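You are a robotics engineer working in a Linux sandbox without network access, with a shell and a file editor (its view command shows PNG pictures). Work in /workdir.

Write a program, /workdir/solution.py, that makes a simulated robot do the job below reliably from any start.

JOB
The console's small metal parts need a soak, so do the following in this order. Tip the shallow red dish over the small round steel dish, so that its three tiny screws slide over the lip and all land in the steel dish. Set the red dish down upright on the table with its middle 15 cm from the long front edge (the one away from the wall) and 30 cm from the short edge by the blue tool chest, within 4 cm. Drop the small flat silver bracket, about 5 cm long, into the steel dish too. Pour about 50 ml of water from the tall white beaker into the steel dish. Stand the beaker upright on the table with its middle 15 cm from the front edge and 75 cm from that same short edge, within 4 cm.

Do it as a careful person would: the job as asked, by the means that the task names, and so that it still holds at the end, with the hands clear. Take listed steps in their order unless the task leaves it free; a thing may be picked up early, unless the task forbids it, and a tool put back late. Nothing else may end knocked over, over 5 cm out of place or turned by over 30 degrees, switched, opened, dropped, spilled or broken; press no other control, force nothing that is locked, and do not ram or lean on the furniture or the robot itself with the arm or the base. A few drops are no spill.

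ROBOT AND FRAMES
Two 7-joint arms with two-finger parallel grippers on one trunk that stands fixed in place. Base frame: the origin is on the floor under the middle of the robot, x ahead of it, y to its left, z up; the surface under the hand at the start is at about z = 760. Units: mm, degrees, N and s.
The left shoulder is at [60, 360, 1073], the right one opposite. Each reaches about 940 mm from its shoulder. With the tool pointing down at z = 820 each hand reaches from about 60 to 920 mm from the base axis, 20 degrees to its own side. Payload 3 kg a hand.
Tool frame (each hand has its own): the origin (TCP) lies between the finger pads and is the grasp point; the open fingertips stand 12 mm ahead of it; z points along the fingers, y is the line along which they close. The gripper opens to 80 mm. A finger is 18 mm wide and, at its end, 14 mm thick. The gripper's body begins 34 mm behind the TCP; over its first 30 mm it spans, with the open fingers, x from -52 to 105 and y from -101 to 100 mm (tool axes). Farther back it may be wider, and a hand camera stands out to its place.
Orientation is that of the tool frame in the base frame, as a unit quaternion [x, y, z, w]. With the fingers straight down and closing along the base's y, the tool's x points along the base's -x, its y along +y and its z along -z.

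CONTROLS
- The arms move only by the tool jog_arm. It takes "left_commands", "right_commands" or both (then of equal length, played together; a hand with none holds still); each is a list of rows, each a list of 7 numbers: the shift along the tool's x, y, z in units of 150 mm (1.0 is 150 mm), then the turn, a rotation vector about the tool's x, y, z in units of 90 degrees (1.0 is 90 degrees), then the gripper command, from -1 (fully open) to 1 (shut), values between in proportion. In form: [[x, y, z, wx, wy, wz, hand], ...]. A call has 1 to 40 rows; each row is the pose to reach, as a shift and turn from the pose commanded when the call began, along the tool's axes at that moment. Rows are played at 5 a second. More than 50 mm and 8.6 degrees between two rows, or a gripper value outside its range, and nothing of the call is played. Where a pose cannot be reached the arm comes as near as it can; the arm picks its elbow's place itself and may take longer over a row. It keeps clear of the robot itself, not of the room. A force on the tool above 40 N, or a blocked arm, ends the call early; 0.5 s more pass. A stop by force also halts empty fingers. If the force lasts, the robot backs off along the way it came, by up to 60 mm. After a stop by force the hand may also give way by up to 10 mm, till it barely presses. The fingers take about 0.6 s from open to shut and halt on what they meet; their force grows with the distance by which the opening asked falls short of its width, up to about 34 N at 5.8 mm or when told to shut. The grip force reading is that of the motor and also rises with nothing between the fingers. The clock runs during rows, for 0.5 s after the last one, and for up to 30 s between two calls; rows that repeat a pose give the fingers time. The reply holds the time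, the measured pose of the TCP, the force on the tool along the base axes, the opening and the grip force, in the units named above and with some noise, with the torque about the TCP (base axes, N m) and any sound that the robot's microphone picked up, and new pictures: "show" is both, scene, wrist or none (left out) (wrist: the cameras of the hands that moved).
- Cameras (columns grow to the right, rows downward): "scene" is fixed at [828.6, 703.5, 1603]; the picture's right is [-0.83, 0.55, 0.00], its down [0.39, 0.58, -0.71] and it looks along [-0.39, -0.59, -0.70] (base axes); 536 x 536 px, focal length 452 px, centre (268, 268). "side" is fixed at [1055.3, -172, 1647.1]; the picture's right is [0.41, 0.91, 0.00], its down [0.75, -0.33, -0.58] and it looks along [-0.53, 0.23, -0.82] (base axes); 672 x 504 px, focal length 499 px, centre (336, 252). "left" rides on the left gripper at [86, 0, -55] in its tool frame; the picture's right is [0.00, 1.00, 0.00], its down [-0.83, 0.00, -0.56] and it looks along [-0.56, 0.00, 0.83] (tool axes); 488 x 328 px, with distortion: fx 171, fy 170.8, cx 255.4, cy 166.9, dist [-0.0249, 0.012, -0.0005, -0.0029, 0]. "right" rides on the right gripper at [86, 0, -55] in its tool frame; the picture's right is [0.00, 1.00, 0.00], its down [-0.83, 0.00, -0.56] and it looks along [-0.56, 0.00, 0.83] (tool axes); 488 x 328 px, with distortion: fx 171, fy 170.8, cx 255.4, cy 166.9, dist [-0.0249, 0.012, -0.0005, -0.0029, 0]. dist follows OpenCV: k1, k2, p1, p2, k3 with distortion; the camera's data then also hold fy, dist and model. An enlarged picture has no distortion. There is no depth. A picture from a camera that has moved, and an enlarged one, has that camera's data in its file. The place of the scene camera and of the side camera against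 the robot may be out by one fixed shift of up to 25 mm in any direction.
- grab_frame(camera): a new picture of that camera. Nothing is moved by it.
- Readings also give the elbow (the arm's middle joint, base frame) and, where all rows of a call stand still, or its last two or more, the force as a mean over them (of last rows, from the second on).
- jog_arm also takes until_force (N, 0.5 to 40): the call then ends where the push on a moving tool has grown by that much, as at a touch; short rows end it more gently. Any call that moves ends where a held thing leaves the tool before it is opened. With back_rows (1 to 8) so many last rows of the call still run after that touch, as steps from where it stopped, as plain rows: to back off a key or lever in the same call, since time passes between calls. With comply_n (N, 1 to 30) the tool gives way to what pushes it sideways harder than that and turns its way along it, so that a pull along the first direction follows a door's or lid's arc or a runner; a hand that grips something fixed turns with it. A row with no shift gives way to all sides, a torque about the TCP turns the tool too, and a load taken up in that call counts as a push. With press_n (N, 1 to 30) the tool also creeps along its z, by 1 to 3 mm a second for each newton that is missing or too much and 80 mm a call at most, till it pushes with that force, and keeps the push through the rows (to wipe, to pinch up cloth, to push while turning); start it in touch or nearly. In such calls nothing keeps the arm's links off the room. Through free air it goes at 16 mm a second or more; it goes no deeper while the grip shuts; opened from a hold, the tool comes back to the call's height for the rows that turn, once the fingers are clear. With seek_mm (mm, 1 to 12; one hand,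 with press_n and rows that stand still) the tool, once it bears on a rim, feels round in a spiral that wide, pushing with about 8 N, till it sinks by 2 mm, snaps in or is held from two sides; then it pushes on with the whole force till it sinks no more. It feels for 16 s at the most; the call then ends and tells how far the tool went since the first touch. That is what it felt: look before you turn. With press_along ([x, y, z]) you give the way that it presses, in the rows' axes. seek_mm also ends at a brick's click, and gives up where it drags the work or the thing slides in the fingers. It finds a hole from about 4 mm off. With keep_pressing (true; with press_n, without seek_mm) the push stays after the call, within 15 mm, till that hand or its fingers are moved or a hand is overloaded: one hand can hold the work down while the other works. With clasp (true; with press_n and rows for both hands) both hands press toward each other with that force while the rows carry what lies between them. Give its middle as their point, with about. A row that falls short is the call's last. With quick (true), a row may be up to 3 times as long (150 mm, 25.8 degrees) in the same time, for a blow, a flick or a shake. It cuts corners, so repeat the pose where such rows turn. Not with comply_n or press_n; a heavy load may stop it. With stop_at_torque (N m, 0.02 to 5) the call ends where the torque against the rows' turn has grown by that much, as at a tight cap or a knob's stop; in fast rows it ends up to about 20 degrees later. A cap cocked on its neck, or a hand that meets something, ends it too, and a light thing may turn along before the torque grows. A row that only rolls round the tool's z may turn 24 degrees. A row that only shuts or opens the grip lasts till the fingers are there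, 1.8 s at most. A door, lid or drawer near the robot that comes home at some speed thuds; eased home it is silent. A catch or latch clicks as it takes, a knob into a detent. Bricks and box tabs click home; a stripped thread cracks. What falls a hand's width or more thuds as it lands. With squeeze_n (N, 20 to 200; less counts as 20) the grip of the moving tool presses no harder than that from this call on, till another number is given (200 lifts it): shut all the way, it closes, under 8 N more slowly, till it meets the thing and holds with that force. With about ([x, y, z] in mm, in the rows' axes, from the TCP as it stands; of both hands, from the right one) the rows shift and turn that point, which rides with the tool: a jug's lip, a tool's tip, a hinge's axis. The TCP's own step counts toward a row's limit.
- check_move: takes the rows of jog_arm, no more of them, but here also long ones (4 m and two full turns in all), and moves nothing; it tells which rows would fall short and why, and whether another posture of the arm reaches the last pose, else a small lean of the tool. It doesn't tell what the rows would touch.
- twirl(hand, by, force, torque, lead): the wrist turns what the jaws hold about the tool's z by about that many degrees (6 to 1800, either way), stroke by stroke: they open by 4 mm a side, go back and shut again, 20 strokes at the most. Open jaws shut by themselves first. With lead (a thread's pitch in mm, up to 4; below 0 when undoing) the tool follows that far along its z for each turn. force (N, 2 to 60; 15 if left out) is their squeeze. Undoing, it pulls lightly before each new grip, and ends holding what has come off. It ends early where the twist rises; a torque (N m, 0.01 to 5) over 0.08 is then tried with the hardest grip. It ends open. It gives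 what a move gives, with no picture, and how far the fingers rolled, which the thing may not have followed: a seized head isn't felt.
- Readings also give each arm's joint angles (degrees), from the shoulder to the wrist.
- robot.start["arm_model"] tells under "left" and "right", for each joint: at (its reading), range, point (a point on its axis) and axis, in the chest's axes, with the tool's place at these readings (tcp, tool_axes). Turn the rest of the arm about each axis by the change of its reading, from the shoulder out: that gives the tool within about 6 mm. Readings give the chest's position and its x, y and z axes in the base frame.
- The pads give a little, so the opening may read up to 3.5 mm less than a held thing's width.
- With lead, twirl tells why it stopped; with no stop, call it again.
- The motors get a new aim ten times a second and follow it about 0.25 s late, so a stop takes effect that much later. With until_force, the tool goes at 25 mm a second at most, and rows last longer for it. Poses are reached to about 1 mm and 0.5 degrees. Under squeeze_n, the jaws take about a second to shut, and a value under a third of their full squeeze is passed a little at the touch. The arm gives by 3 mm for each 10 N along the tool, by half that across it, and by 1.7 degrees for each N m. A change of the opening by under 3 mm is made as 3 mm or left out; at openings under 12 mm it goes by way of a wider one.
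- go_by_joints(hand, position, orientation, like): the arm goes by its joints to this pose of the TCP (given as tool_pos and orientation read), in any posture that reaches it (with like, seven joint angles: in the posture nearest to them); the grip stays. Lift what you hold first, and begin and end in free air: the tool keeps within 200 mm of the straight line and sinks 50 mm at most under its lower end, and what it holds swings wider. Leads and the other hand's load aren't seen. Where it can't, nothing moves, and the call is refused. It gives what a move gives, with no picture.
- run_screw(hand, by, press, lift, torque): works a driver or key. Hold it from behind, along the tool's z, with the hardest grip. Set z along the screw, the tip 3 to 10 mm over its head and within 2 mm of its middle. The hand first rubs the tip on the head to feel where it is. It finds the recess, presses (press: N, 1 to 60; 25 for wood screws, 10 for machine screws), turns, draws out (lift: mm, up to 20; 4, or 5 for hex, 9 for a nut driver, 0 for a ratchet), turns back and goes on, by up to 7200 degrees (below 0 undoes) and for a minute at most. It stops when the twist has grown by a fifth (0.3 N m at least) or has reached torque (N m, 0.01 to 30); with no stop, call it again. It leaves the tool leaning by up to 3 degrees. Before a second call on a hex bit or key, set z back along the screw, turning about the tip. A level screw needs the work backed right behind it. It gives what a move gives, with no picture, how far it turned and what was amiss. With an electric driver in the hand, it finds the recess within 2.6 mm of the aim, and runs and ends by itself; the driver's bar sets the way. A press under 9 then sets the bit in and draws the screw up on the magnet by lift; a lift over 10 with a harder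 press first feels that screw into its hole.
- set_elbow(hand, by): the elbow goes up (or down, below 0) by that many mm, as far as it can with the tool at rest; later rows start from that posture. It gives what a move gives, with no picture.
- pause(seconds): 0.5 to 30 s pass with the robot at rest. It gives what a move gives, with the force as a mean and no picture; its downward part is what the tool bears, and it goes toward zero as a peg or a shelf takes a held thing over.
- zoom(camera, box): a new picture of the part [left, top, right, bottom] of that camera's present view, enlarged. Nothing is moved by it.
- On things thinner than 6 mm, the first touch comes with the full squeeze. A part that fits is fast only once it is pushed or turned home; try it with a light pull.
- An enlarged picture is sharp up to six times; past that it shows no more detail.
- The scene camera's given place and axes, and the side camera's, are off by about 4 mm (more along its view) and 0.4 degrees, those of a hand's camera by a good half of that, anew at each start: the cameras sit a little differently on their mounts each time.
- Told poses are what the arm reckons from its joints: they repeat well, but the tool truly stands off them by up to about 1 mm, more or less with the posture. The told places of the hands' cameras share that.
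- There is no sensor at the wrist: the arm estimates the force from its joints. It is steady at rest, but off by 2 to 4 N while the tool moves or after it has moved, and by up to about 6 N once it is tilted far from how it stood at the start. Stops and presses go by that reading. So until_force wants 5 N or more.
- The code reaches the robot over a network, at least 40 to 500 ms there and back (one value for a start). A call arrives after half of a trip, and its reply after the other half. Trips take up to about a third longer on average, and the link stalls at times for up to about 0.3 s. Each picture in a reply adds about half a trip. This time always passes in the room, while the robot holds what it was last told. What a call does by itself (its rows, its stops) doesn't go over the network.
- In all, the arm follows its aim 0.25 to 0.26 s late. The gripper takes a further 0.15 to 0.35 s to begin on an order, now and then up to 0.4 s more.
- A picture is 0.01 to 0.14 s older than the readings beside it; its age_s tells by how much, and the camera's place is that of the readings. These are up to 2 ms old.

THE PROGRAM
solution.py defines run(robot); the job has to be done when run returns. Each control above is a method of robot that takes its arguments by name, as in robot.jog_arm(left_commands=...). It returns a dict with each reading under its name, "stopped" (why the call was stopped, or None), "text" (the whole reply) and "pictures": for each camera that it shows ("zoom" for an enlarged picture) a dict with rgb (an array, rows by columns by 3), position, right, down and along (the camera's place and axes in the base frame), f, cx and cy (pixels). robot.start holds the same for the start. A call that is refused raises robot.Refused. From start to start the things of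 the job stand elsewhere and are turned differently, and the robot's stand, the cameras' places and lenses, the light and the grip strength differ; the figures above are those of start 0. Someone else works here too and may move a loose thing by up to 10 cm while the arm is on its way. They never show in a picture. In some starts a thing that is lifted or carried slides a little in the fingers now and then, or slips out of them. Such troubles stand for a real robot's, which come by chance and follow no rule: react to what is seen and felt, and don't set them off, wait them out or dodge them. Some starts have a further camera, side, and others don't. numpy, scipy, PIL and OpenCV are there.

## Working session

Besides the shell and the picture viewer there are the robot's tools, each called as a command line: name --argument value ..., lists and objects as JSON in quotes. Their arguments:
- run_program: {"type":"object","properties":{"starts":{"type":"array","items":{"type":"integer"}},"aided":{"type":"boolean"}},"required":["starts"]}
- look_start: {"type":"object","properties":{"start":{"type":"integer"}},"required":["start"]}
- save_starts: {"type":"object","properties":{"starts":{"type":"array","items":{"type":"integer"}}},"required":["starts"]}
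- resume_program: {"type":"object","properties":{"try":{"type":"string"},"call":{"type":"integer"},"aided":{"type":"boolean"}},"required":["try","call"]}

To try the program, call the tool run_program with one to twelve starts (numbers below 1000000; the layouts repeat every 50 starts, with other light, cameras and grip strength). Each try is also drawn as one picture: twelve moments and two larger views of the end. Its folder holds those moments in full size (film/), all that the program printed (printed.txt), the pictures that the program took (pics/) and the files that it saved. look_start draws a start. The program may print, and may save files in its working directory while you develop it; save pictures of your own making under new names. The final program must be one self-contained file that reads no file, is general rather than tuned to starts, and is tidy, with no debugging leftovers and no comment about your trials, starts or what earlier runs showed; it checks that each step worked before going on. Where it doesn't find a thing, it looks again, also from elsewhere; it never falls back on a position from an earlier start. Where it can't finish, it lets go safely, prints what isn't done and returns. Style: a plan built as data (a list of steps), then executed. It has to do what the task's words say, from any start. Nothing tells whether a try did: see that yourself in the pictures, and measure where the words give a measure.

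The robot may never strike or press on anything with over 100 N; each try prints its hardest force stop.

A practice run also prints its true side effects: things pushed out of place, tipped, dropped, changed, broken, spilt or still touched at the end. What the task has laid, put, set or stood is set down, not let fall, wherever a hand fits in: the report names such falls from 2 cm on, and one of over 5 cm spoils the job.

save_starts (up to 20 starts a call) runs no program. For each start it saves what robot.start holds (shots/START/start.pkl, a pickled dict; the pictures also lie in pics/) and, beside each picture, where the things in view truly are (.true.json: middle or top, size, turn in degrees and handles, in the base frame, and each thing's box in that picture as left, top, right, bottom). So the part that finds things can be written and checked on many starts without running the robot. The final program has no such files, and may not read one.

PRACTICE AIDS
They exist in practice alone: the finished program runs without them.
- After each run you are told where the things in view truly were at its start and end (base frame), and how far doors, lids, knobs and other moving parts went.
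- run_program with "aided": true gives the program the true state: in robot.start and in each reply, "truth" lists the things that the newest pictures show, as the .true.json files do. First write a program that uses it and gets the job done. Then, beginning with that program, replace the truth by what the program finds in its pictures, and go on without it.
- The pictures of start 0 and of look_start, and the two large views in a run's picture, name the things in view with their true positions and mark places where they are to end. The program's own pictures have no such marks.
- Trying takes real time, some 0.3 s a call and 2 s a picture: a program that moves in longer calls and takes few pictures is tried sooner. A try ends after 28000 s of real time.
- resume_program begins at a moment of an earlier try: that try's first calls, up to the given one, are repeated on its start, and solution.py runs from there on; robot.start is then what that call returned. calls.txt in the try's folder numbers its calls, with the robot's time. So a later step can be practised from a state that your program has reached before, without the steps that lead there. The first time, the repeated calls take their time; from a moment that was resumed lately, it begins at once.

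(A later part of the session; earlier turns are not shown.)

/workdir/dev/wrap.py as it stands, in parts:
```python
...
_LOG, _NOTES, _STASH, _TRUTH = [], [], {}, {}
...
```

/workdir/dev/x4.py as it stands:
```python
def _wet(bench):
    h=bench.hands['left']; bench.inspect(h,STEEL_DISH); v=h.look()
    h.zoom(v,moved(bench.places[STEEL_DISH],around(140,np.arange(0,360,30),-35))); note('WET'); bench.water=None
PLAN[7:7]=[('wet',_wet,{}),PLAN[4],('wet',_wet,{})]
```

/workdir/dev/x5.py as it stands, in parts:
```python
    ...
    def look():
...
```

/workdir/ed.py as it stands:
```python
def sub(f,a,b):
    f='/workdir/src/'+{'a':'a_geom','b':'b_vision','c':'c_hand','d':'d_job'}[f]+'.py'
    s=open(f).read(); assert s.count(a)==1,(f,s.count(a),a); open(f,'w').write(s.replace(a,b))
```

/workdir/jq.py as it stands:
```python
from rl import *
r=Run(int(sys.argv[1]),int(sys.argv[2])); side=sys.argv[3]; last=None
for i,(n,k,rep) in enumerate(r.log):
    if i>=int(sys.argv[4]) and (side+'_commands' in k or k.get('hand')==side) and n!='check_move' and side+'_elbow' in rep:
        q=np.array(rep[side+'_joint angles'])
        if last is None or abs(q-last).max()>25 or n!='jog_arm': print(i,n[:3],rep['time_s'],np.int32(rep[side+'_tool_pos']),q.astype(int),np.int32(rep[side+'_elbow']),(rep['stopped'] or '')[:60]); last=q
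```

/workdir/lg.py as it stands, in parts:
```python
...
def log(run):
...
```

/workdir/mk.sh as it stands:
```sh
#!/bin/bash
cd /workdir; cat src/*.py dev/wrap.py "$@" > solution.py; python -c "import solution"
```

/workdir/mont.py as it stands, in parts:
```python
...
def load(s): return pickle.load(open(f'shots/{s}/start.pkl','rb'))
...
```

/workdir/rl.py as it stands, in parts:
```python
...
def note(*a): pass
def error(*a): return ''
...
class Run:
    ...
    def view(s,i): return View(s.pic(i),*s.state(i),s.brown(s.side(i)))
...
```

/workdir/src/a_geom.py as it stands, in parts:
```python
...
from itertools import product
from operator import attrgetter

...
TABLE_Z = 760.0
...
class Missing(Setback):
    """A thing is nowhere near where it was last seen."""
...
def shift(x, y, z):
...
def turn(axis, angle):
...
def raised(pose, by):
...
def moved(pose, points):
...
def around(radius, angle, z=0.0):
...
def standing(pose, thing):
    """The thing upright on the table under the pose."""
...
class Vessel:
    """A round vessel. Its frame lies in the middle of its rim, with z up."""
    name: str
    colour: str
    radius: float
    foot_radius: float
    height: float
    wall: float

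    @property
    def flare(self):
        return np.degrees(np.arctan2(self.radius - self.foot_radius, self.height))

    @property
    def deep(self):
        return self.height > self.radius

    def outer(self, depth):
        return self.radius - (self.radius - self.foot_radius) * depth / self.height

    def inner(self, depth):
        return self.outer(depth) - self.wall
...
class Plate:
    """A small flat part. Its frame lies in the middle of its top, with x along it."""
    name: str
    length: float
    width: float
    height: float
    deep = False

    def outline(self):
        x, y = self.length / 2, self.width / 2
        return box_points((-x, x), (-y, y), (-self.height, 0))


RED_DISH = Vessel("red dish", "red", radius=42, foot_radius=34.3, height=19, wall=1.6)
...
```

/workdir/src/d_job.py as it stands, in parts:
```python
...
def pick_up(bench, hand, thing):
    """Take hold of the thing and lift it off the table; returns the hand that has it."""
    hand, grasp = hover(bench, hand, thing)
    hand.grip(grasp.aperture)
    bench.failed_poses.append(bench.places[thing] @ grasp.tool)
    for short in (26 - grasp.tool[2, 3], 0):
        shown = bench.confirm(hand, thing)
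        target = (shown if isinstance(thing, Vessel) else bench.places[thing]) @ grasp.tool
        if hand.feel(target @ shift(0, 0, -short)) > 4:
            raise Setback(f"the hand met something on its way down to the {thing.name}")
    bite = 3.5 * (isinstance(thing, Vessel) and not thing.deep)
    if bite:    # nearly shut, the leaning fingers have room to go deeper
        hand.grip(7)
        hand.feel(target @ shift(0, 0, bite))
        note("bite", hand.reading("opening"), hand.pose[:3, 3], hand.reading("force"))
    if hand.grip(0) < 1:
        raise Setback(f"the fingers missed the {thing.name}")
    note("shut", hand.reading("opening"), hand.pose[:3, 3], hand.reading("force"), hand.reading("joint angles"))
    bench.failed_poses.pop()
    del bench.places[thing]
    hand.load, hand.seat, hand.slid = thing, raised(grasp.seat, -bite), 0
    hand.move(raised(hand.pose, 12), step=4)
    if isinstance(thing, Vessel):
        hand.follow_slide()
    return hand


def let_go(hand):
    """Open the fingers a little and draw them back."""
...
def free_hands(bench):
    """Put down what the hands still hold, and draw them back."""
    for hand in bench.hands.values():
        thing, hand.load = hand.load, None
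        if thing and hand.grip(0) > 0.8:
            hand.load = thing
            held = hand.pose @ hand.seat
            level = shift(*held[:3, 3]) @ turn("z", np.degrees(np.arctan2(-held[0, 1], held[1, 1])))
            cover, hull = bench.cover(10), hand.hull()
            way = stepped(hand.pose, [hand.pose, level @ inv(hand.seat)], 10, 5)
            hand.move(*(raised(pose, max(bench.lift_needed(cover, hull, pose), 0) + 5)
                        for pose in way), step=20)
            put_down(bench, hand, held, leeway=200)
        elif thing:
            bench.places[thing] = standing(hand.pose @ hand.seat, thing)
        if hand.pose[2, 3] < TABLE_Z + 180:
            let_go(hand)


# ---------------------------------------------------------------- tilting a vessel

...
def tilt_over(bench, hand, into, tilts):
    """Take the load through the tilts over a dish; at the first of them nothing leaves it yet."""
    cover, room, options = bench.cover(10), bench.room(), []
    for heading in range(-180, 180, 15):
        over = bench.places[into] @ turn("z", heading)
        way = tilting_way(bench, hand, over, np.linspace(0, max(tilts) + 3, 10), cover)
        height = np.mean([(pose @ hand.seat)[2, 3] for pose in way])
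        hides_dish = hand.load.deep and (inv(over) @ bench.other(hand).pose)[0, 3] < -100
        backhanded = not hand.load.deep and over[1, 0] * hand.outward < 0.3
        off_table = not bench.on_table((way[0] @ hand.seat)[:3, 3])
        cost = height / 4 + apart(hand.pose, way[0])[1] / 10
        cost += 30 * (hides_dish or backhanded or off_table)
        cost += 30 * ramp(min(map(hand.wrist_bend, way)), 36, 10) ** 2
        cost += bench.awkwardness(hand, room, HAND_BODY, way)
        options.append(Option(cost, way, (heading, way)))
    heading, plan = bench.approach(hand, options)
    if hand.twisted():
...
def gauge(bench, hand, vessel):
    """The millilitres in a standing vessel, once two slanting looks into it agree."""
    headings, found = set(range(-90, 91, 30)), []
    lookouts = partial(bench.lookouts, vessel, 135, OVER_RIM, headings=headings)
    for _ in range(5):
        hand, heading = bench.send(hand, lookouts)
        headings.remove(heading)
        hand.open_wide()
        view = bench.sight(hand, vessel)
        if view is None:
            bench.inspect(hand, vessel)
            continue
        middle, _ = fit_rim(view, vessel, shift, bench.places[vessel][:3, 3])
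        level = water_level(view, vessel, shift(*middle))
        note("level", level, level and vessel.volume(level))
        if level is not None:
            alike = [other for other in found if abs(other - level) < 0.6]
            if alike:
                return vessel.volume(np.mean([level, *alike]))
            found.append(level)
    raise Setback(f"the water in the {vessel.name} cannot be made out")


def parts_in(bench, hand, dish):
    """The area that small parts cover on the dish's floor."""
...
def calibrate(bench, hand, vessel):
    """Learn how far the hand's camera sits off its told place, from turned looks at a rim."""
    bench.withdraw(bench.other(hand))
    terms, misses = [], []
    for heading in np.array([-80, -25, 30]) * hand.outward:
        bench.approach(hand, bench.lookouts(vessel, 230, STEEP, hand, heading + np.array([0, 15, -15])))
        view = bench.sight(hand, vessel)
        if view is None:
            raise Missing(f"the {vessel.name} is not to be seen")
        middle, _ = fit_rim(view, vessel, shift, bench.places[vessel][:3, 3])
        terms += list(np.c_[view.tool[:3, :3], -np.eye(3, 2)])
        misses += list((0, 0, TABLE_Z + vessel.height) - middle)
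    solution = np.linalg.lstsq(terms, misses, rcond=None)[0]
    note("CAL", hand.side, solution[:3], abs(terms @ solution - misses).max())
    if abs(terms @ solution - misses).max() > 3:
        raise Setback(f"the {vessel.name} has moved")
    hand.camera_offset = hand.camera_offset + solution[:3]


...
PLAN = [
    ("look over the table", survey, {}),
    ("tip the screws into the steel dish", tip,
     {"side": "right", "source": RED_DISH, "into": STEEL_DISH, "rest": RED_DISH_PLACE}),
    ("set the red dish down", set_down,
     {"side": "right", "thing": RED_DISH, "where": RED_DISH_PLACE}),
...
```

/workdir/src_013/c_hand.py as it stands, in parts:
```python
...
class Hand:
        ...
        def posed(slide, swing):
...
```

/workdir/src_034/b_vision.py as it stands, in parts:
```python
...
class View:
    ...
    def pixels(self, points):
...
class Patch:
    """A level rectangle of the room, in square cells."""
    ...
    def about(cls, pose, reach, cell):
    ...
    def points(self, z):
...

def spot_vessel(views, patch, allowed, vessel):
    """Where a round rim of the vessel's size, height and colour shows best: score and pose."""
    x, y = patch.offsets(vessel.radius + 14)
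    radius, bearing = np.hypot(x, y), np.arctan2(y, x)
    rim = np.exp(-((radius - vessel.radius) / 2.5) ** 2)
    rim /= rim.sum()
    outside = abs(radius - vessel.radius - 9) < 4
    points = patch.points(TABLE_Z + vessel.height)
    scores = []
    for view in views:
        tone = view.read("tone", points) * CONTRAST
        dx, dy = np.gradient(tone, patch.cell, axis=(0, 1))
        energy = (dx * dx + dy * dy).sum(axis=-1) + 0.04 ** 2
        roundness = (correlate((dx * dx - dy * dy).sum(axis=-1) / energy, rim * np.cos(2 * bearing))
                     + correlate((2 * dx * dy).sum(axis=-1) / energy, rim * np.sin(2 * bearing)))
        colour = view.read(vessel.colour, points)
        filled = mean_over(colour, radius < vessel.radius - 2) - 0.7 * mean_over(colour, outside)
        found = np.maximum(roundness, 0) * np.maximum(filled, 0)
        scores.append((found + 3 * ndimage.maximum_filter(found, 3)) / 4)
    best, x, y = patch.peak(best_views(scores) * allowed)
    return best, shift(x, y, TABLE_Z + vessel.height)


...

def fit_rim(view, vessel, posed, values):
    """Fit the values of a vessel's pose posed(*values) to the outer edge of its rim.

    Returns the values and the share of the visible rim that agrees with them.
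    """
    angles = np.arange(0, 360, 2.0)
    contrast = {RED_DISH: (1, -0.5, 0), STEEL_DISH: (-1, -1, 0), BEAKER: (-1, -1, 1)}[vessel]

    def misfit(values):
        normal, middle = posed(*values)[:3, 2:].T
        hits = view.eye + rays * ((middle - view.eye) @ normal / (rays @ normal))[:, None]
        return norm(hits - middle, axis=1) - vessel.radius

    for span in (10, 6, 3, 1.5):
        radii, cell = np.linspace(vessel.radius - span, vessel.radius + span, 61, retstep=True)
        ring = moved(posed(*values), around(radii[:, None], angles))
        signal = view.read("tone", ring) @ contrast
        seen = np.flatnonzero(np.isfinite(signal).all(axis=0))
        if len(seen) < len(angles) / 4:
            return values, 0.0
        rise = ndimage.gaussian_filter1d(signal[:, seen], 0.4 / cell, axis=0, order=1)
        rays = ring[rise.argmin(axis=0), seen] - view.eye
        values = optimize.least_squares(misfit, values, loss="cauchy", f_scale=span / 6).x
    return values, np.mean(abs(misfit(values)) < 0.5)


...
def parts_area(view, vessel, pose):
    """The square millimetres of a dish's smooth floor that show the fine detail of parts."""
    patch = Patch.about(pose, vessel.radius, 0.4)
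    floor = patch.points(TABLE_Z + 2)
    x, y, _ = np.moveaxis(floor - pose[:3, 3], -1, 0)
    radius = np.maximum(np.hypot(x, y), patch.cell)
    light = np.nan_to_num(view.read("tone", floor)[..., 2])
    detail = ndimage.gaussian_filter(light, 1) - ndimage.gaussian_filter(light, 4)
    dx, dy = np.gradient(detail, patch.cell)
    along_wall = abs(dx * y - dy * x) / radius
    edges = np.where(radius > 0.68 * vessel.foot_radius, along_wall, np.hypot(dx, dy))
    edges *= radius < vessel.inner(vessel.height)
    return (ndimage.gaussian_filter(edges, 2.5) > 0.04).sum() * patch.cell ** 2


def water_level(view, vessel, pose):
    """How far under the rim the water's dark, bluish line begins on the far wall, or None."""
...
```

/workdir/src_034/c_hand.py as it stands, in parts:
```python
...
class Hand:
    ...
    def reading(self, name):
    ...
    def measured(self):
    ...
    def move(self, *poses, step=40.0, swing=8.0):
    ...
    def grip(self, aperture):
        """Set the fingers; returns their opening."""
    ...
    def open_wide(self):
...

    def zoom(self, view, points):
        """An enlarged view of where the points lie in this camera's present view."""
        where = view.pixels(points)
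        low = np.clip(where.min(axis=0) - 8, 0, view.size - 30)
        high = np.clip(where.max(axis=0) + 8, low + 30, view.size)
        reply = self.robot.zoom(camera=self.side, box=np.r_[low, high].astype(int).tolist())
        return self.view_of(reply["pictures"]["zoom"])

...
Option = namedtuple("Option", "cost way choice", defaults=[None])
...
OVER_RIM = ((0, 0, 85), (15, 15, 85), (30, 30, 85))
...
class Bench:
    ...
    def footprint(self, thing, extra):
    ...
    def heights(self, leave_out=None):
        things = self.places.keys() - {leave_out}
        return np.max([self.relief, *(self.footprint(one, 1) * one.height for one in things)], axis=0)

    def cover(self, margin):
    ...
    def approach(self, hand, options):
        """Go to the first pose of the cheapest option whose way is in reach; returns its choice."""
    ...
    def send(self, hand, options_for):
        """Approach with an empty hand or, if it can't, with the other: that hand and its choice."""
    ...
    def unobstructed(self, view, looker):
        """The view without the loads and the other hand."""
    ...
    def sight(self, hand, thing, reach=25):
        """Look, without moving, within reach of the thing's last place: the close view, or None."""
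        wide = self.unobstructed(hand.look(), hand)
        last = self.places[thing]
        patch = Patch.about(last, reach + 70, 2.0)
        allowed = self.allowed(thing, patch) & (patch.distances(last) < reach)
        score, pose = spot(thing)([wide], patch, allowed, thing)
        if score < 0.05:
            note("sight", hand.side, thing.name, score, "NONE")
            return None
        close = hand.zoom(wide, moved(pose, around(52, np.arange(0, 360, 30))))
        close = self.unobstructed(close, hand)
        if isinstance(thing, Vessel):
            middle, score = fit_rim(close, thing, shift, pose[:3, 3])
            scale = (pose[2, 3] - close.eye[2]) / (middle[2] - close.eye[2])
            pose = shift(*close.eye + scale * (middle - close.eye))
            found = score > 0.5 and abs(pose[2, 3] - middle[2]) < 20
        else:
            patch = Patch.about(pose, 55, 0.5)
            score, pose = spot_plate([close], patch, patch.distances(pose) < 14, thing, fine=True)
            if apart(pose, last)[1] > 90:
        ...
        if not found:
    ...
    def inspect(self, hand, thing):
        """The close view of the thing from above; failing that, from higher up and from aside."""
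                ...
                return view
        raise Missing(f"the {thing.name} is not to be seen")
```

```bash
cd /workdir && cp -r src src_041 && python - <<'E'
from ed import *
sub('a','from operator import attrgetter','from operator import attrgetter, itemgetter')
sub('b','''def spot_vessel(views, patch, allowed, vessel):
    """Where a round rim of the vessel's size, height and colour shows best: score and pose."""
''','''def spot_vessel(views, patch, allowed, vessel, ground=shift(0, 0, 0)):
    """Where a round rim of the vessel's size, height and colour shows best: score and pose.

    ground moves the table top to the plane on which the vessel is taken to stand.
    """
''')
sub('b','''    points = patch.points(TABLE_Z + vessel.height)
    scores = []''','''    points = moved(ground, patch.points(TABLE_Z + vessel.height))
    scores = []''')
sub('b','''    return best, shift(x, y, TABLE_Z + vessel.height)
''','''    return best, ground @ shift(x, y, TABLE_Z + vessel.height)
''')
sub('b','''def fit_rim(view, vessel, posed, values):
    """Fit the values of a vessel's pose posed(*values) to the outer edge of its rim.

    Returns the values and the share of the visible rim that agrees with them.
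    """
    angles = np.arange(0, 360, 2.0)
''','''def fit_rim(view, vessel, guess, may_tilt=False):
    """A vessel's pose, fitted to its rim's outer edge, and the share of the rim that agrees."""
    angles, values = np.arange(0, 360, 2.0), np.zeros(5 if may_tilt else 3)
''')
sub('b','''    def misfit(values):
        normal, middle = posed(*values)[:3, 2:].T''','''    def posed(x, y, z, roll=0, pitch=0):
        return guess @ shift(x, y, z) @ turn("xy", (roll, pitch))

    def misfit(values):
        normal, middle = posed(*values)[:3, 2:].T''')
sub('b','            return values, 0.0','            return guess, 0.0')
sub('b','    return values, np.mean(abs(misfit','    return posed(*values), np.mean(abs(misfit')
sub('b','''    patch = Patch.about(pose, vessel.radius, 0.4)
    floor = patch.points(TABLE_Z + 2)
    x, y, _ = np.moveaxis(floor - pose[:3, 3], -1, 0)
''','''    patch = Patch.about(shift(0, 0, 0), vessel.radius, 0.4)
    x, y, floor = patch.x, patch.y, moved(pose, patch.points(2 - vessel.height))
''')
sub('c','''        return np.max([self.relief, *(self.footprint(one, 1) * one.height for one in things)], axis=0)
''','''        tops = (self.footprint(one, 1) * (self.places[one][2, 3] - TABLE_Z) for one in things)
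        return np.max([self.relief, *tops], axis=0)
''')
sub('c','''    def zoom(self, view, points):
        """An enlarged view of where the points lie in this camera's present view."""
        where = view.pixels(points)
''','''    def zoom(self, view, pose, reach=52):
        """An enlarged view of what lies round the pose in this camera's present view."""
        where = view.pixels(moved(pose, around(reach, np.arange(0, 360, 30))))
''')
sub('c','''        patch = Patch.about(last, reach + 70, 2.0)
''','''        if last[2, 3] > TABLE_Z + thing.height + 1:    # it lies on something else
            close = self.unobstructed(hand.zoom(wide, last), hand)
            pose, score = fit_rim(close, thing, last, may_tilt=True)
            note("perched", hand.side, score, error(thing, pose))
            if score > 0.5:
                self.places[thing] = pose
                return close
        patch = Patch.about(last, reach + 70, 2.0)
''')
sub('c','''        close = hand.zoom(wide, moved(pose, around(52, np.arange(0, 360, 30))))
        close = self.unobstructed(close, hand)
        if isinstance(thing, Vessel):
            middle, score = fit_rim(close, thing, shift, pose[:3, 3])
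''','''        close = self.unobstructed(hand.zoom(wide, pose), hand)
        if isinstance(thing, Vessel):
            fitted, score = fit_rim(close, thing, pose)
            middle = fitted[:3, 3]
''')
sub('c','''        raise Missing(f"the {thing.name} is not to be seen")
''','''        raise Missing(f"the {thing.name} is not to be seen")

    def find_fallen(self, hand, dish):
        """Look from two sides for a dish that has fallen and may lie on something, or aslant."""
        last, views = self.places[dish], []
        for headings in ((-90, -60), (30, 60, 90)):
            hand, _ = self.send(hand, partial(self.lookouts, dish, 220, OVER_RIM, headings=headings))
            hand.open_wide()
            views.append(hand.zoom(hand.look(), last, reach=130))
        patch = Patch.about(last, 140, 2.5)
        allowed, leans = self.allowed(dish, patch), range(-30, 31, 10)
        grounds = (raised(last @ turn("xy", lean) @ inv(last), rise)
                   for rise, *lean in product(range(-24, 61, 6), leans, leans) if norm(lean) < 37)
        _, pose = max((spot_vessel(views, patch, allowed, dish, ground) for ground in grounds),
                      key=itemgetter(0))
        note("fallen", _, pose[:3, 3] - last[:3, 3], error(dish, pose))
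        self.places[dish] = pose if pose[2, 3] > last[2, 3] + 6.5 else standing(pose, dish)
''')
sub('d','''        middle, _ = fit_rim(view, vessel, shift, bench.places[vessel][:3, 3])
        level = water_level(view, vessel, shift(*middle))
''','''        pose, _ = fit_rim(view, vessel, bench.places[vessel])
        level = water_level(view, vessel, pose)
''')
sub('d','''        middle, _ = fit_rim(view, vessel, shift, bench.places[vessel][:3, 3])
        terms''','''        pose, _ = fit_rim(view, vessel, bench.places[vessel])
        terms''')
sub('d','TABLE_Z + vessel.height) - middle)','TABLE_Z + vessel.height) - pose[:3, 3])')
sub('d','''        thing, hand.load = hand.load, None
        if thing and hand.grip(0) > 0.8:
            hand.load = thing
''','''        thing, hand.load = hand.load, None
        fallen = thing and hand.grip(0) <= 0.8
        if fallen:
            bench.places[thing] = standing(hand.pose @ hand.seat, thing)
        elif thing:
            hand.load = thing
''')
sub('d','''        elif thing:
            bench.places[thing] = standing(hand.pose @ hand.seat, thing)
        if hand.pose[2, 3] < TABLE_Z + 180:
            let_go(hand)
''','''        if hand.pose[2, 3] < TABLE_Z + 180:
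            let_go(hand)
        if fallen and thing.shallow:
            bench.find_fallen(hand, thing)
''')
sub('d','3.5 * (isinstance(thing, Vessel) and not thing.deep)','3.5 * thing.shallow')
sub('a','''    def outer(self, depth):''','''    @property
    def shallow(self):
        return not self.deep

    def outer(self, depth):''')
sub('a','    deep = False\n','    shallow = False\n')
sub('d','backhanded = not hand.load.deep and','backhanded = hand.load.shallow and')
E
grep -n "\.deep" src/*.py | cut -c1-140; sed -i 's/h.zoom(v,moved(bench.places\[STEEL_DISH\],around(140,np.arange(0,360,30),-35)))/h.zoom(v,bench.places[STEEL_DISH],130)/' dev/x4.py
cat > dev/x7.py <<'E'
def _nscr():
    tr=next(r['truth'] for n,k,r in _LOG[::-1] if n=='zoom')
    return sum(t['name']=='case screw' for t in tr)
def _cycles(bench):
    h=bench.hands['right']; bench.inspect(h,RED_DISH); home=bench.places[RED_DISH]
    for c,off in enumerate([(-85,48),(-30,15),(-45,25),(-125,70),(-140,75),(-80,0),(-55,30),(-115,50),(-20,10),(-200,60)]):
        for a in range(3):
            try:
                ar=parts_in(bench,h,RED_DISH); t=dict(_TRUTH['screw dish'])
                hh=pick_up(bench,h,RED_DISH)
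                note('CYC',c,a,t['centre'][2],t.get('tilt'),int(ar),hh.side,hh.reading('opening'),error(RED_DISH,hh.measured()@hh.seat)); break
            except Setback as e:
                note('SETBACK',c,a,_TRUTH['screw dish']['centre'][2],_TRUTH['screw dish'].get('tilt'),e); free_hands(bench)
        else: return
        try:
            bench.approach(hh,[Option(0,[shift(*off,36)@home@turn('z',-80)@inv(hh.seat)])])
            hh.load=None; hh.grip(14); hh.move(raised(hh.pose,25),step=10); hh.load=RED_DISH
        except Setback as e: note('SETBACK carry',e); hh.load=RED_DISH
        free_hands(bench); bench.failed_poses=[]
PLAN[1:7]=[('cycles',_cycles,{})]
ATTEMPTS=1
E
./mk.sh dev/x7.py
```

```text
src/a_geom.py:144:        return not self.deep
src/d_job.py:15:        depth = 22 - 0.35 * abs(pitch) if vessel.deep else -1 - 0.1 * abs(pitch)
src/d_job.py:20:        for cost, tool in enumerate([seated] if vessel.deep else steeper):
src/d_job.py:21:            cost = 0.8 * cost + abs(pitch) / (15 if vessel.deep or pitch > 0 else 3)
src/d_job.py:22:            yield Grasp(cost, turn("z", heading) @ tool, seat, 30 if vessel.deep else 18)
src/d_job.py:50:                cost += (pose @ grasp.seat)[1, 0] * hand.outward * (1 if thing.deep else -2)
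src/d_job.py:174:    short = 5 if hand.load.deep else 12    # the lip stays so far short of the dish's middle
src/d_job.py:190:        hides_dish = hand.load.deep and (inv(over) @ bench.other(hand).pose)[0, 3] < -100
src/d_job.py:214:        if hand.slid > (14 if hand.load.deep else 7):
```

run_program --starts '[66,67]' --aided true

```text
start 66: the program ran to its end; ended at 599 s after 340 calls; force stops 0; side effects: none; picture: runs/042_start66/film.png
truly, at the start (base frame, mm): screw dish middle [790.0, -140.0, 770.0], turned -90.0 degrees; steel rinse dish middle [581.0, -50.0, 778.0], turned 3.0 degrees; work table middle [830.0, 300.0, 383.0], turned -90.0 degrees; drive bracket middle [664.0, 18.0, 765.0], turned -66.0 degrees; water beaker middle [444.0, 395.0, 825.0], turned 168.0 degrees; alcohol bottle cap middle [624.0, 222.0, 924.0], turned -89.0 degrees; flux bottle nozzle cap middle [630.0, 284.0, 857.0], turned -90.0 degrees; isopropyl alcohol bottle middle [624.0, 222.0, 844.0], turned -89.0 degrees; flux bottle middle [630.0, 284.0, 803.0], turned -90.0 degrees; console front cover middle [680.0, 201.0, 785.0], turned -90.0 degrees; soldering station power key middle [740.0, -222.0, 846.0], slid to -0.0 (shut 0.0, open 2.0); cooling fan rotor middle [775.0, 163.0, 813.0], turned to -0.0 degrees (shut 0.0, open 360.0); yellow jumper wire middle [818.0, 327.0, 835.0]; red jumper wire middle [822.0, 316.0, 829.0]; black jumper wire middle [824.0, 323.0, 830.0]; green jumper wire middle [816.0, 313.0, 822.0]
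truly, at the end (base frame, mm): screw dish middle [743.0, -110.0, 783.0], turned -58.0 degrees; steel rinse dish middle [580.0, -50.0, 778.0], turned 3.0 degrees; case screw middle [765.0, -114.0, 767.0], turned 107.0 degrees; case screw middle [770.0, -110.0, 765.0], turned -105.0 degrees; case screw middle [764.0, -124.0, 767.0], turned -123.0 degrees; work table middle [830.0, 300.0, 383.0], turned -90.0 degrees; drive bracket middle [664.0, 18.0, 765.0], turned -66.0 degrees; water beaker middle [444.0, 395.0, 825.0], turned 168.0 degrees; alcohol bottle cap middle [624.0, 222.0, 924.0], turned -89.0 degrees; flux bottle nozzle cap middle [630.0, 284.0, 857.0], turned -90.0 degrees; flux bottle middle [630.0, 284.0, 803.0], turned -90.0 degrees; isopropyl alcohol bottle middle [624.0, 222.0, 844.0], turned -89.0 degrees; brass wool middle [720.0, -460.0, 782.0], slid to -0.0 (shut 0.0, open 12.0)
truly, parts that move: soldering station power key slides from 0 (shut) to 2 (open) mm: -0 at the start, -0 to -0 on the way, -0 at the end; cooling fan rotor turns from 0 (shut) to 360 (open) degrees: -0 at the start, -0 to -0 on the way, -0 at the end; resistor box lid turns from 0 (shut) to 105 (open) degrees: -0 at the start, -0 to -0 on the way, -0 at the end; near box latch turns from 0 (shut) to 90 (open) degrees: -0 at the start, -0 to -0 on the way, -0 at the end; temperature dial turns from -120 (shut) to 120 (open) degrees: -120 at the start, -120 to -120 on the way, -120 at the end; brass wool slides from 0 (shut) to 12 (open) mm: -0 at the start, -0 to -0 on the way, -0 at the end; fume extractor key slides from 0 (shut) to 2 (open) mm: -0 at the start, -0 to -0 on the way, -0 at the end
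Could not cycles yet: the left hand finds no clear way within its reach
Not done: cycles; take the hands away.

start 67: the program ran to its end; ended at 343 s after 254 calls; force stops 0; side effects: none; picture: runs/042_start67/film.png
truly, at the start (base frame, mm): screw dish middle [790.0, -140.0, 770.0], turned -90.0 degrees; steel rinse dish middle [578.0, -64.0, 778.0], turned 29.0 degrees; work table middle [830.0, 300.0, 383.0], turned -90.0 degrees; drive bracket middle [653.0, 35.0, 765.0], turned 70.0 degrees; water beaker middle [495.0, 271.0, 825.0], turned 42.0 degrees; alcohol bottle cap middle [624.0, 222.0, 924.0], turned -88.0 degrees; soldering station power key middle [740.0, -222.0, 846.0], slid to -0.0 (shut 0.0, open 2.0); temperature dial middle [782.0, -274.0, 853.0], turned to -120.0 degrees (shut -120.0, open 120.0); soldering iron lead middle [630.0, -256.0, 769.0]; flux bottle nozzle cap middle [630.0, 284.0, 857.0], turned -90.0 degrees; soldering iron middle [757.0, -365.0, 800.0], turned 0.0 degrees; isopropyl alcohol bottle middle [624.0, 222.0, 844.0], turned -88.0 degrees; soldering station middle [770.0, -250.0, 802.0], turned -90.0 degrees; soldering iron stand middle [750.0, -365.0, 783.0], turned -90.0 degrees; brass wool middle [720.0, -460.0, 782.0], slid to -0.0 (shut 0.0, open 12.0); flux bottle middle [630.0, 284.0, 803.0], turned -90.0 degrees
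truly, at the end (base frame, mm): screw dish middle [748.0, -116.0, 781.0], turned -63.0 degrees; steel rinse dish middle [578.0, -64.0, 778.0], turned 29.0 degrees; case screw middle [775.0, -112.0, 766.0], turned -86.0 degrees; case screw middle [771.0, -127.0, 766.0], turned 94.0 degrees; case screw middle [773.0, -119.0, 765.0], turned -69.0 degrees; work table middle [830.0, 300.0, 383.0], turned -90.0 degrees; drive bracket middle [653.0, 35.0, 765.0], turned 70.0 degrees; water beaker middle [495.0, 271.0, 825.0], turned 42.0 degrees; alcohol bottle cap middle [624.0, 222.0, 924.0], turned -88.0 degrees; flux bottle nozzle cap middle [630.0, 284.0, 857.0], turned -90.0 degrees; flux bottle middle [630.0, 284.0, 803.0], turned -90.0 degrees; isopropyl alcohol bottle middle [624.0, 222.0, 844.0], turned -88.0 degrees; brass wool middle [720.0, -460.0, 782.0], slid to -0.0 (shut 0.0, open 12.0)
truly, parts that move: soldering station power key slides from 0 (shut) to 2 (open) mm: -0 at the start, -0 to -0 on the way, -0 at the end; temperature dial turns from -120 (shut) to 120 (open) degrees: -120 at the start, -120 to -120 on the way, -120 at the end; brass wool slides from 0 (shut) to 12 (open) mm: -0 at the start, -0 to -0 on the way, -0 at the end; cooling fan rotor turns from 0 (shut) to 360 (open) degrees: -0 at the start, -0 to -0 on the way, -0 at the end; resistor box lid turns from 0 (shut) to 105 (open) degrees: -0 at the start, -0 to -0 on the way, -0 at the end; fume extractor key slides from 0 (shut) to 2 (open) mm: -0 at the start, -0 to -0 on the way, -0 at the end
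```

```bash
cd /workdir; for d in runs/042*; do echo $d; grep -h "CYC\|SETBACK\|Error\|fallen" $d/notes.txt | sed 's/  */ /g' | cut -c1-120; done
```

```text
runs/042_start66
[102 164s] CYC 0 0 770.00 0 299 right 3.80 err [ 0.8 -0.3 0.1] tilt 4/4
[118 188s] fallen 0.74 [ 0. -0. 18.] err [ 0.8 1.1 -1.5] tilt 0/0
[136 231s] CYC 1 0 789.00 0 355 right 3.80 err [ 0.5 -1.5 -1.9] tilt 1/0
[152 256s] fallen 0.69 [15. 2.5 0. ] err [ 1.2 -0.6 -1.5] tilt 0/4
[170 300s] CYC 2 0 771.00 4 278 right 2.60 err [ 0.4 -0.3 0.5] tilt 4/4
[186 324s] fallen 0.82 [9.4 0. 8.6] err [ 0.5 0.2 -2.3] tilt 20/24
[204 368s] CYC 3 0 781.00 24 114 right 3.50 err [-0.4 -1.6 -2.6] tilt 24/23
[220 392s] fallen 0.77 [-4.3 -2.5 9.5] err [ 1.4 0.3 -1.7] tilt 30/27
[238 436s] CYC 4 0 782.00 27 82 right 3.50 err [ 1.3 -0.9 -2.4] tilt 30/29
[254 460s] fallen 0.76 [-4.5 -2.5 26.1] err [-1.6 -0.3 3. ] tilt 31/30
[272 501s] CYC 5 0 794.00 30 153 right 3.50 err [ 0.4 -1. -2.1] tilt 32/33
[288 526s] fallen 0.76 [ 0. -8.7 13. ] err [ 1.2 0.1 -0.2] tilt 30/31
[306 567s] CYC 6 0 784.00 31 193 right 4.30 err [-2.4 3.6 -1.1] tilt 33/31
[340 598s] SETBACK the left hand finds no clear way within its reach
runs/042_start67
[102 136s] CYC 0 0 770.00 0 292 right 3.50 err [ 0.9 -0.6 -0.2] tilt 4/4
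[118 156s] fallen 0.84 [-2.5 0. 18. ] err [-0.2 0.7 -1.5] tilt 0/0
[136 193s] CYC 1 0 789.00 0 348 right 4.00 err [ 1. -1.5 -1.9] tilt 1/1
[152 213s] fallen 0.84 [15. 2.5 0. ] err [ 0.1 1.6 -0.5] tilt 0/0
[170 253s] CYC 2 0 770.00 0 263 right 3.80 err [ 0.2 -0.9 0.7] tilt 4/4
[186 272s] fallen 0.82 [ 7. -2.5 3.4] err [ 1.1 -1.3 -7.5] tilt 20/25
[213 307s] SETBACK 3 0 781.00 25 the red dish is no longer at its place
[233 323s] SETBACK 3 1 781.00 25 the red dish is not to be seen
[251 334s] SETBACK 3 2 781.00 25 the red dish is not to be seen
```

```bash
cd /workdir && sed -n '/CYC 6/,$p' runs/042_start66/notes.txt | cut -c1-160; python jq.py 42 66 right 100 | cut -c1-110 | tail -22; python - <<'E'
from rl import *
r=Run(42,66)
for i in range(310,341): print(i,r.log[i][0],list(r.log[i][1])[0], r.log[i][2]['text'][:150].replace('\n',' ') if r.log[i][0]=='check_move' and i<322 else '',end=';')
E
```

```text
[306 567s] CYC 6 0 784.00 31 193 right 4.30 err [-2.4  3.6 -1.1] tilt 33/31
[307 567s]   route [1, 1, 0, 0, 0, 0, 0, 0, 0, 0, 0, 0]
[337 580s]   no way right 6
[340 598s]   no way left 0
[340 598s] SETBACK the left hand finds no clear way within its reach
158 jog 283.2 [760 -75 863] [ 27  54  -2  65 -17  64  19] [ 332 -222 1189] 
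179 jog 316.0 [ 746 -116  943] [26 39 -8 79  6 61 76] [ 304 -254 1263] 
184 jog 323.8 [ 745 -115  944] [14 39  6 79 -4 61 -8] [ 314 -284 1264] 
188 jog 342.6 [ 754 -180  938] [15 36 -6 87 26 55 86] [ 306 -299 1280] 
192 jog 350.7 [727 -92 889] [ 17  49   9  68 -12  73 -33] [ 337 -260 1215] 
206 jog 372.0 [658 -31 811] [ 39  48  -7  85 -17  57  34] [ 291 -185 1223] 
213 jog 384.8 [665 -72 944] [ 36  29 -12  97   7  54  81] [ 252 -242 1310] 
218 jog 392.5 [666 -70 943] [23 28  2 97 -1 53 -3] [ 265 -267 1309] 
222 jog 410.8 [660  -8 939] [ 27  40   8  77 -20  73 -47] [ 290 -224 1260] 
226 jog 418.1 [667 -31 883] [ 48  36 -18  99 -18  39  81] [ 247 -191 1281] 
240 jog 439.7 [643 -27 812] [ 37  46  -4  88 -19  56  36] [ 289 -191 1233] 
247 jog 452.2 [651 -67 944] [ 34  27  -9 100   5  53  82] [ 246 -247 1317] 
252 jog 460.1 [651 -66 943] [ 22  27   5 100  -3  53  -1] [ 257 -272 1317] 
256 jog 478.2 [646  -3 956] [ 27  37  10  80 -21  75 -46] [ 281 -229 1272] 
260 jog 484.0 [643 -27 898] [25 47  5 69 -2 85  0] [ 316 -226 1223] 
274 jog 505.3 [ 702 -102  812] [ 34  48 -10  85 -17  54  28] [ 308 -209 1220] 
281 jog 518.1 [ 711 -142  943] [ 31  32 -15  92  10  56  72] [ 273 -255 1297] 
286 jog 525.9 [ 711 -140  944] [ 18  31   0  92   0  55 -11] [ 283 -283 1299] 
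290 jog 544.3 [709 -84 943] [ 23  40   4  76 -20  72 -55] [ 304 -247 1259] 
294 jog 550.0 [ 733 -127  894] [   6   37   14   93  -15   43 -108] [ 313 -309 1273] 
308 jog 571.9 [729 -71 815] [  24   46    1   92  -55   33 -123] [ 318 -240 1231] 
339 jog 596.2 [ 451 -481 1140] [ -3 -27 -12 135  -5  71 -96] [ -14 -373 1390] 
310 jog_arm right_commands ;311 jog_arm right_commands ;312 jog_arm right_commands ;313 jog_arm right_commands ;314 check_move right_commands right hand would fall short: row 13, 14 (row 13: joint 7 at its end (1 is at the shoulder); short by 6.0 mm and 9.0 degrees; another posture of the ar;315 check_move right_commands right hand would fall short: row 12, 13, 14 (row 12: joint 7 at its end (1 is at the shoulder); short by 6.0 mm and 3.0 degrees; another posture of th;316 check_move right_commands right hand would fall short: row 13, 14 (row 13: joint 7 at its end (1 is at the shoulder); short by 14.0 mm and 7.0 degrees; another posture of the a;317 check_move right_commands right hand would fall short: row 13, 14 (row 13: joint 7 at its end (1 is at the shoulder); short by 24.0 mm and 7.0 degrees; another posture of the a;318 check_move right_commands right hand would fall short: row 11, 12, 13, 14, 15, 16 (row 11: joint 7 at its end (1 is at the shoulder); short by 2.0 mm and 4.0 degrees; another p;319 check_move right_commands right hand would fall short: row 11, 12, 13, 14, 15, 16 (row 11: joint 7 at its end (1 is at the shoulder); short by 11.0 mm and 8.0 degrees; another ;320 check_move right_commands right hand would fall short: row 12, 13, 14, 15, 16 (row 12: joint 7 at its end (1 is at the shoulder); short by 12.0 mm and 9.0 degrees; another post;321 check_move right_commands right hand would fall short: row 12, 13, 14, 15, 16 (row 12: joint 7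 at its end (1 is at the shoulder); short by 18.0 mm and 7.0 degrees; another post;322 check_move right_commands ;323 check_move right_commands ;324 check_move right_commands ;325 check_move right_commands ;326 check_move right_commands ;327 check_move right_commands ;328 check_move right_commands ;329 check_move right_commands ;330 check_move right_commands ;331 check_move right_commands ;332 check_move right_commands ;333 check_move right_commands ;334 check_move right_commands ;335 check_move right_commands ;336 check_move right_commands ;337 check_move right_commands ;338 check_move right_commands ;339 jog_arm right_commands ;340 jog_arm right_commands ;
```

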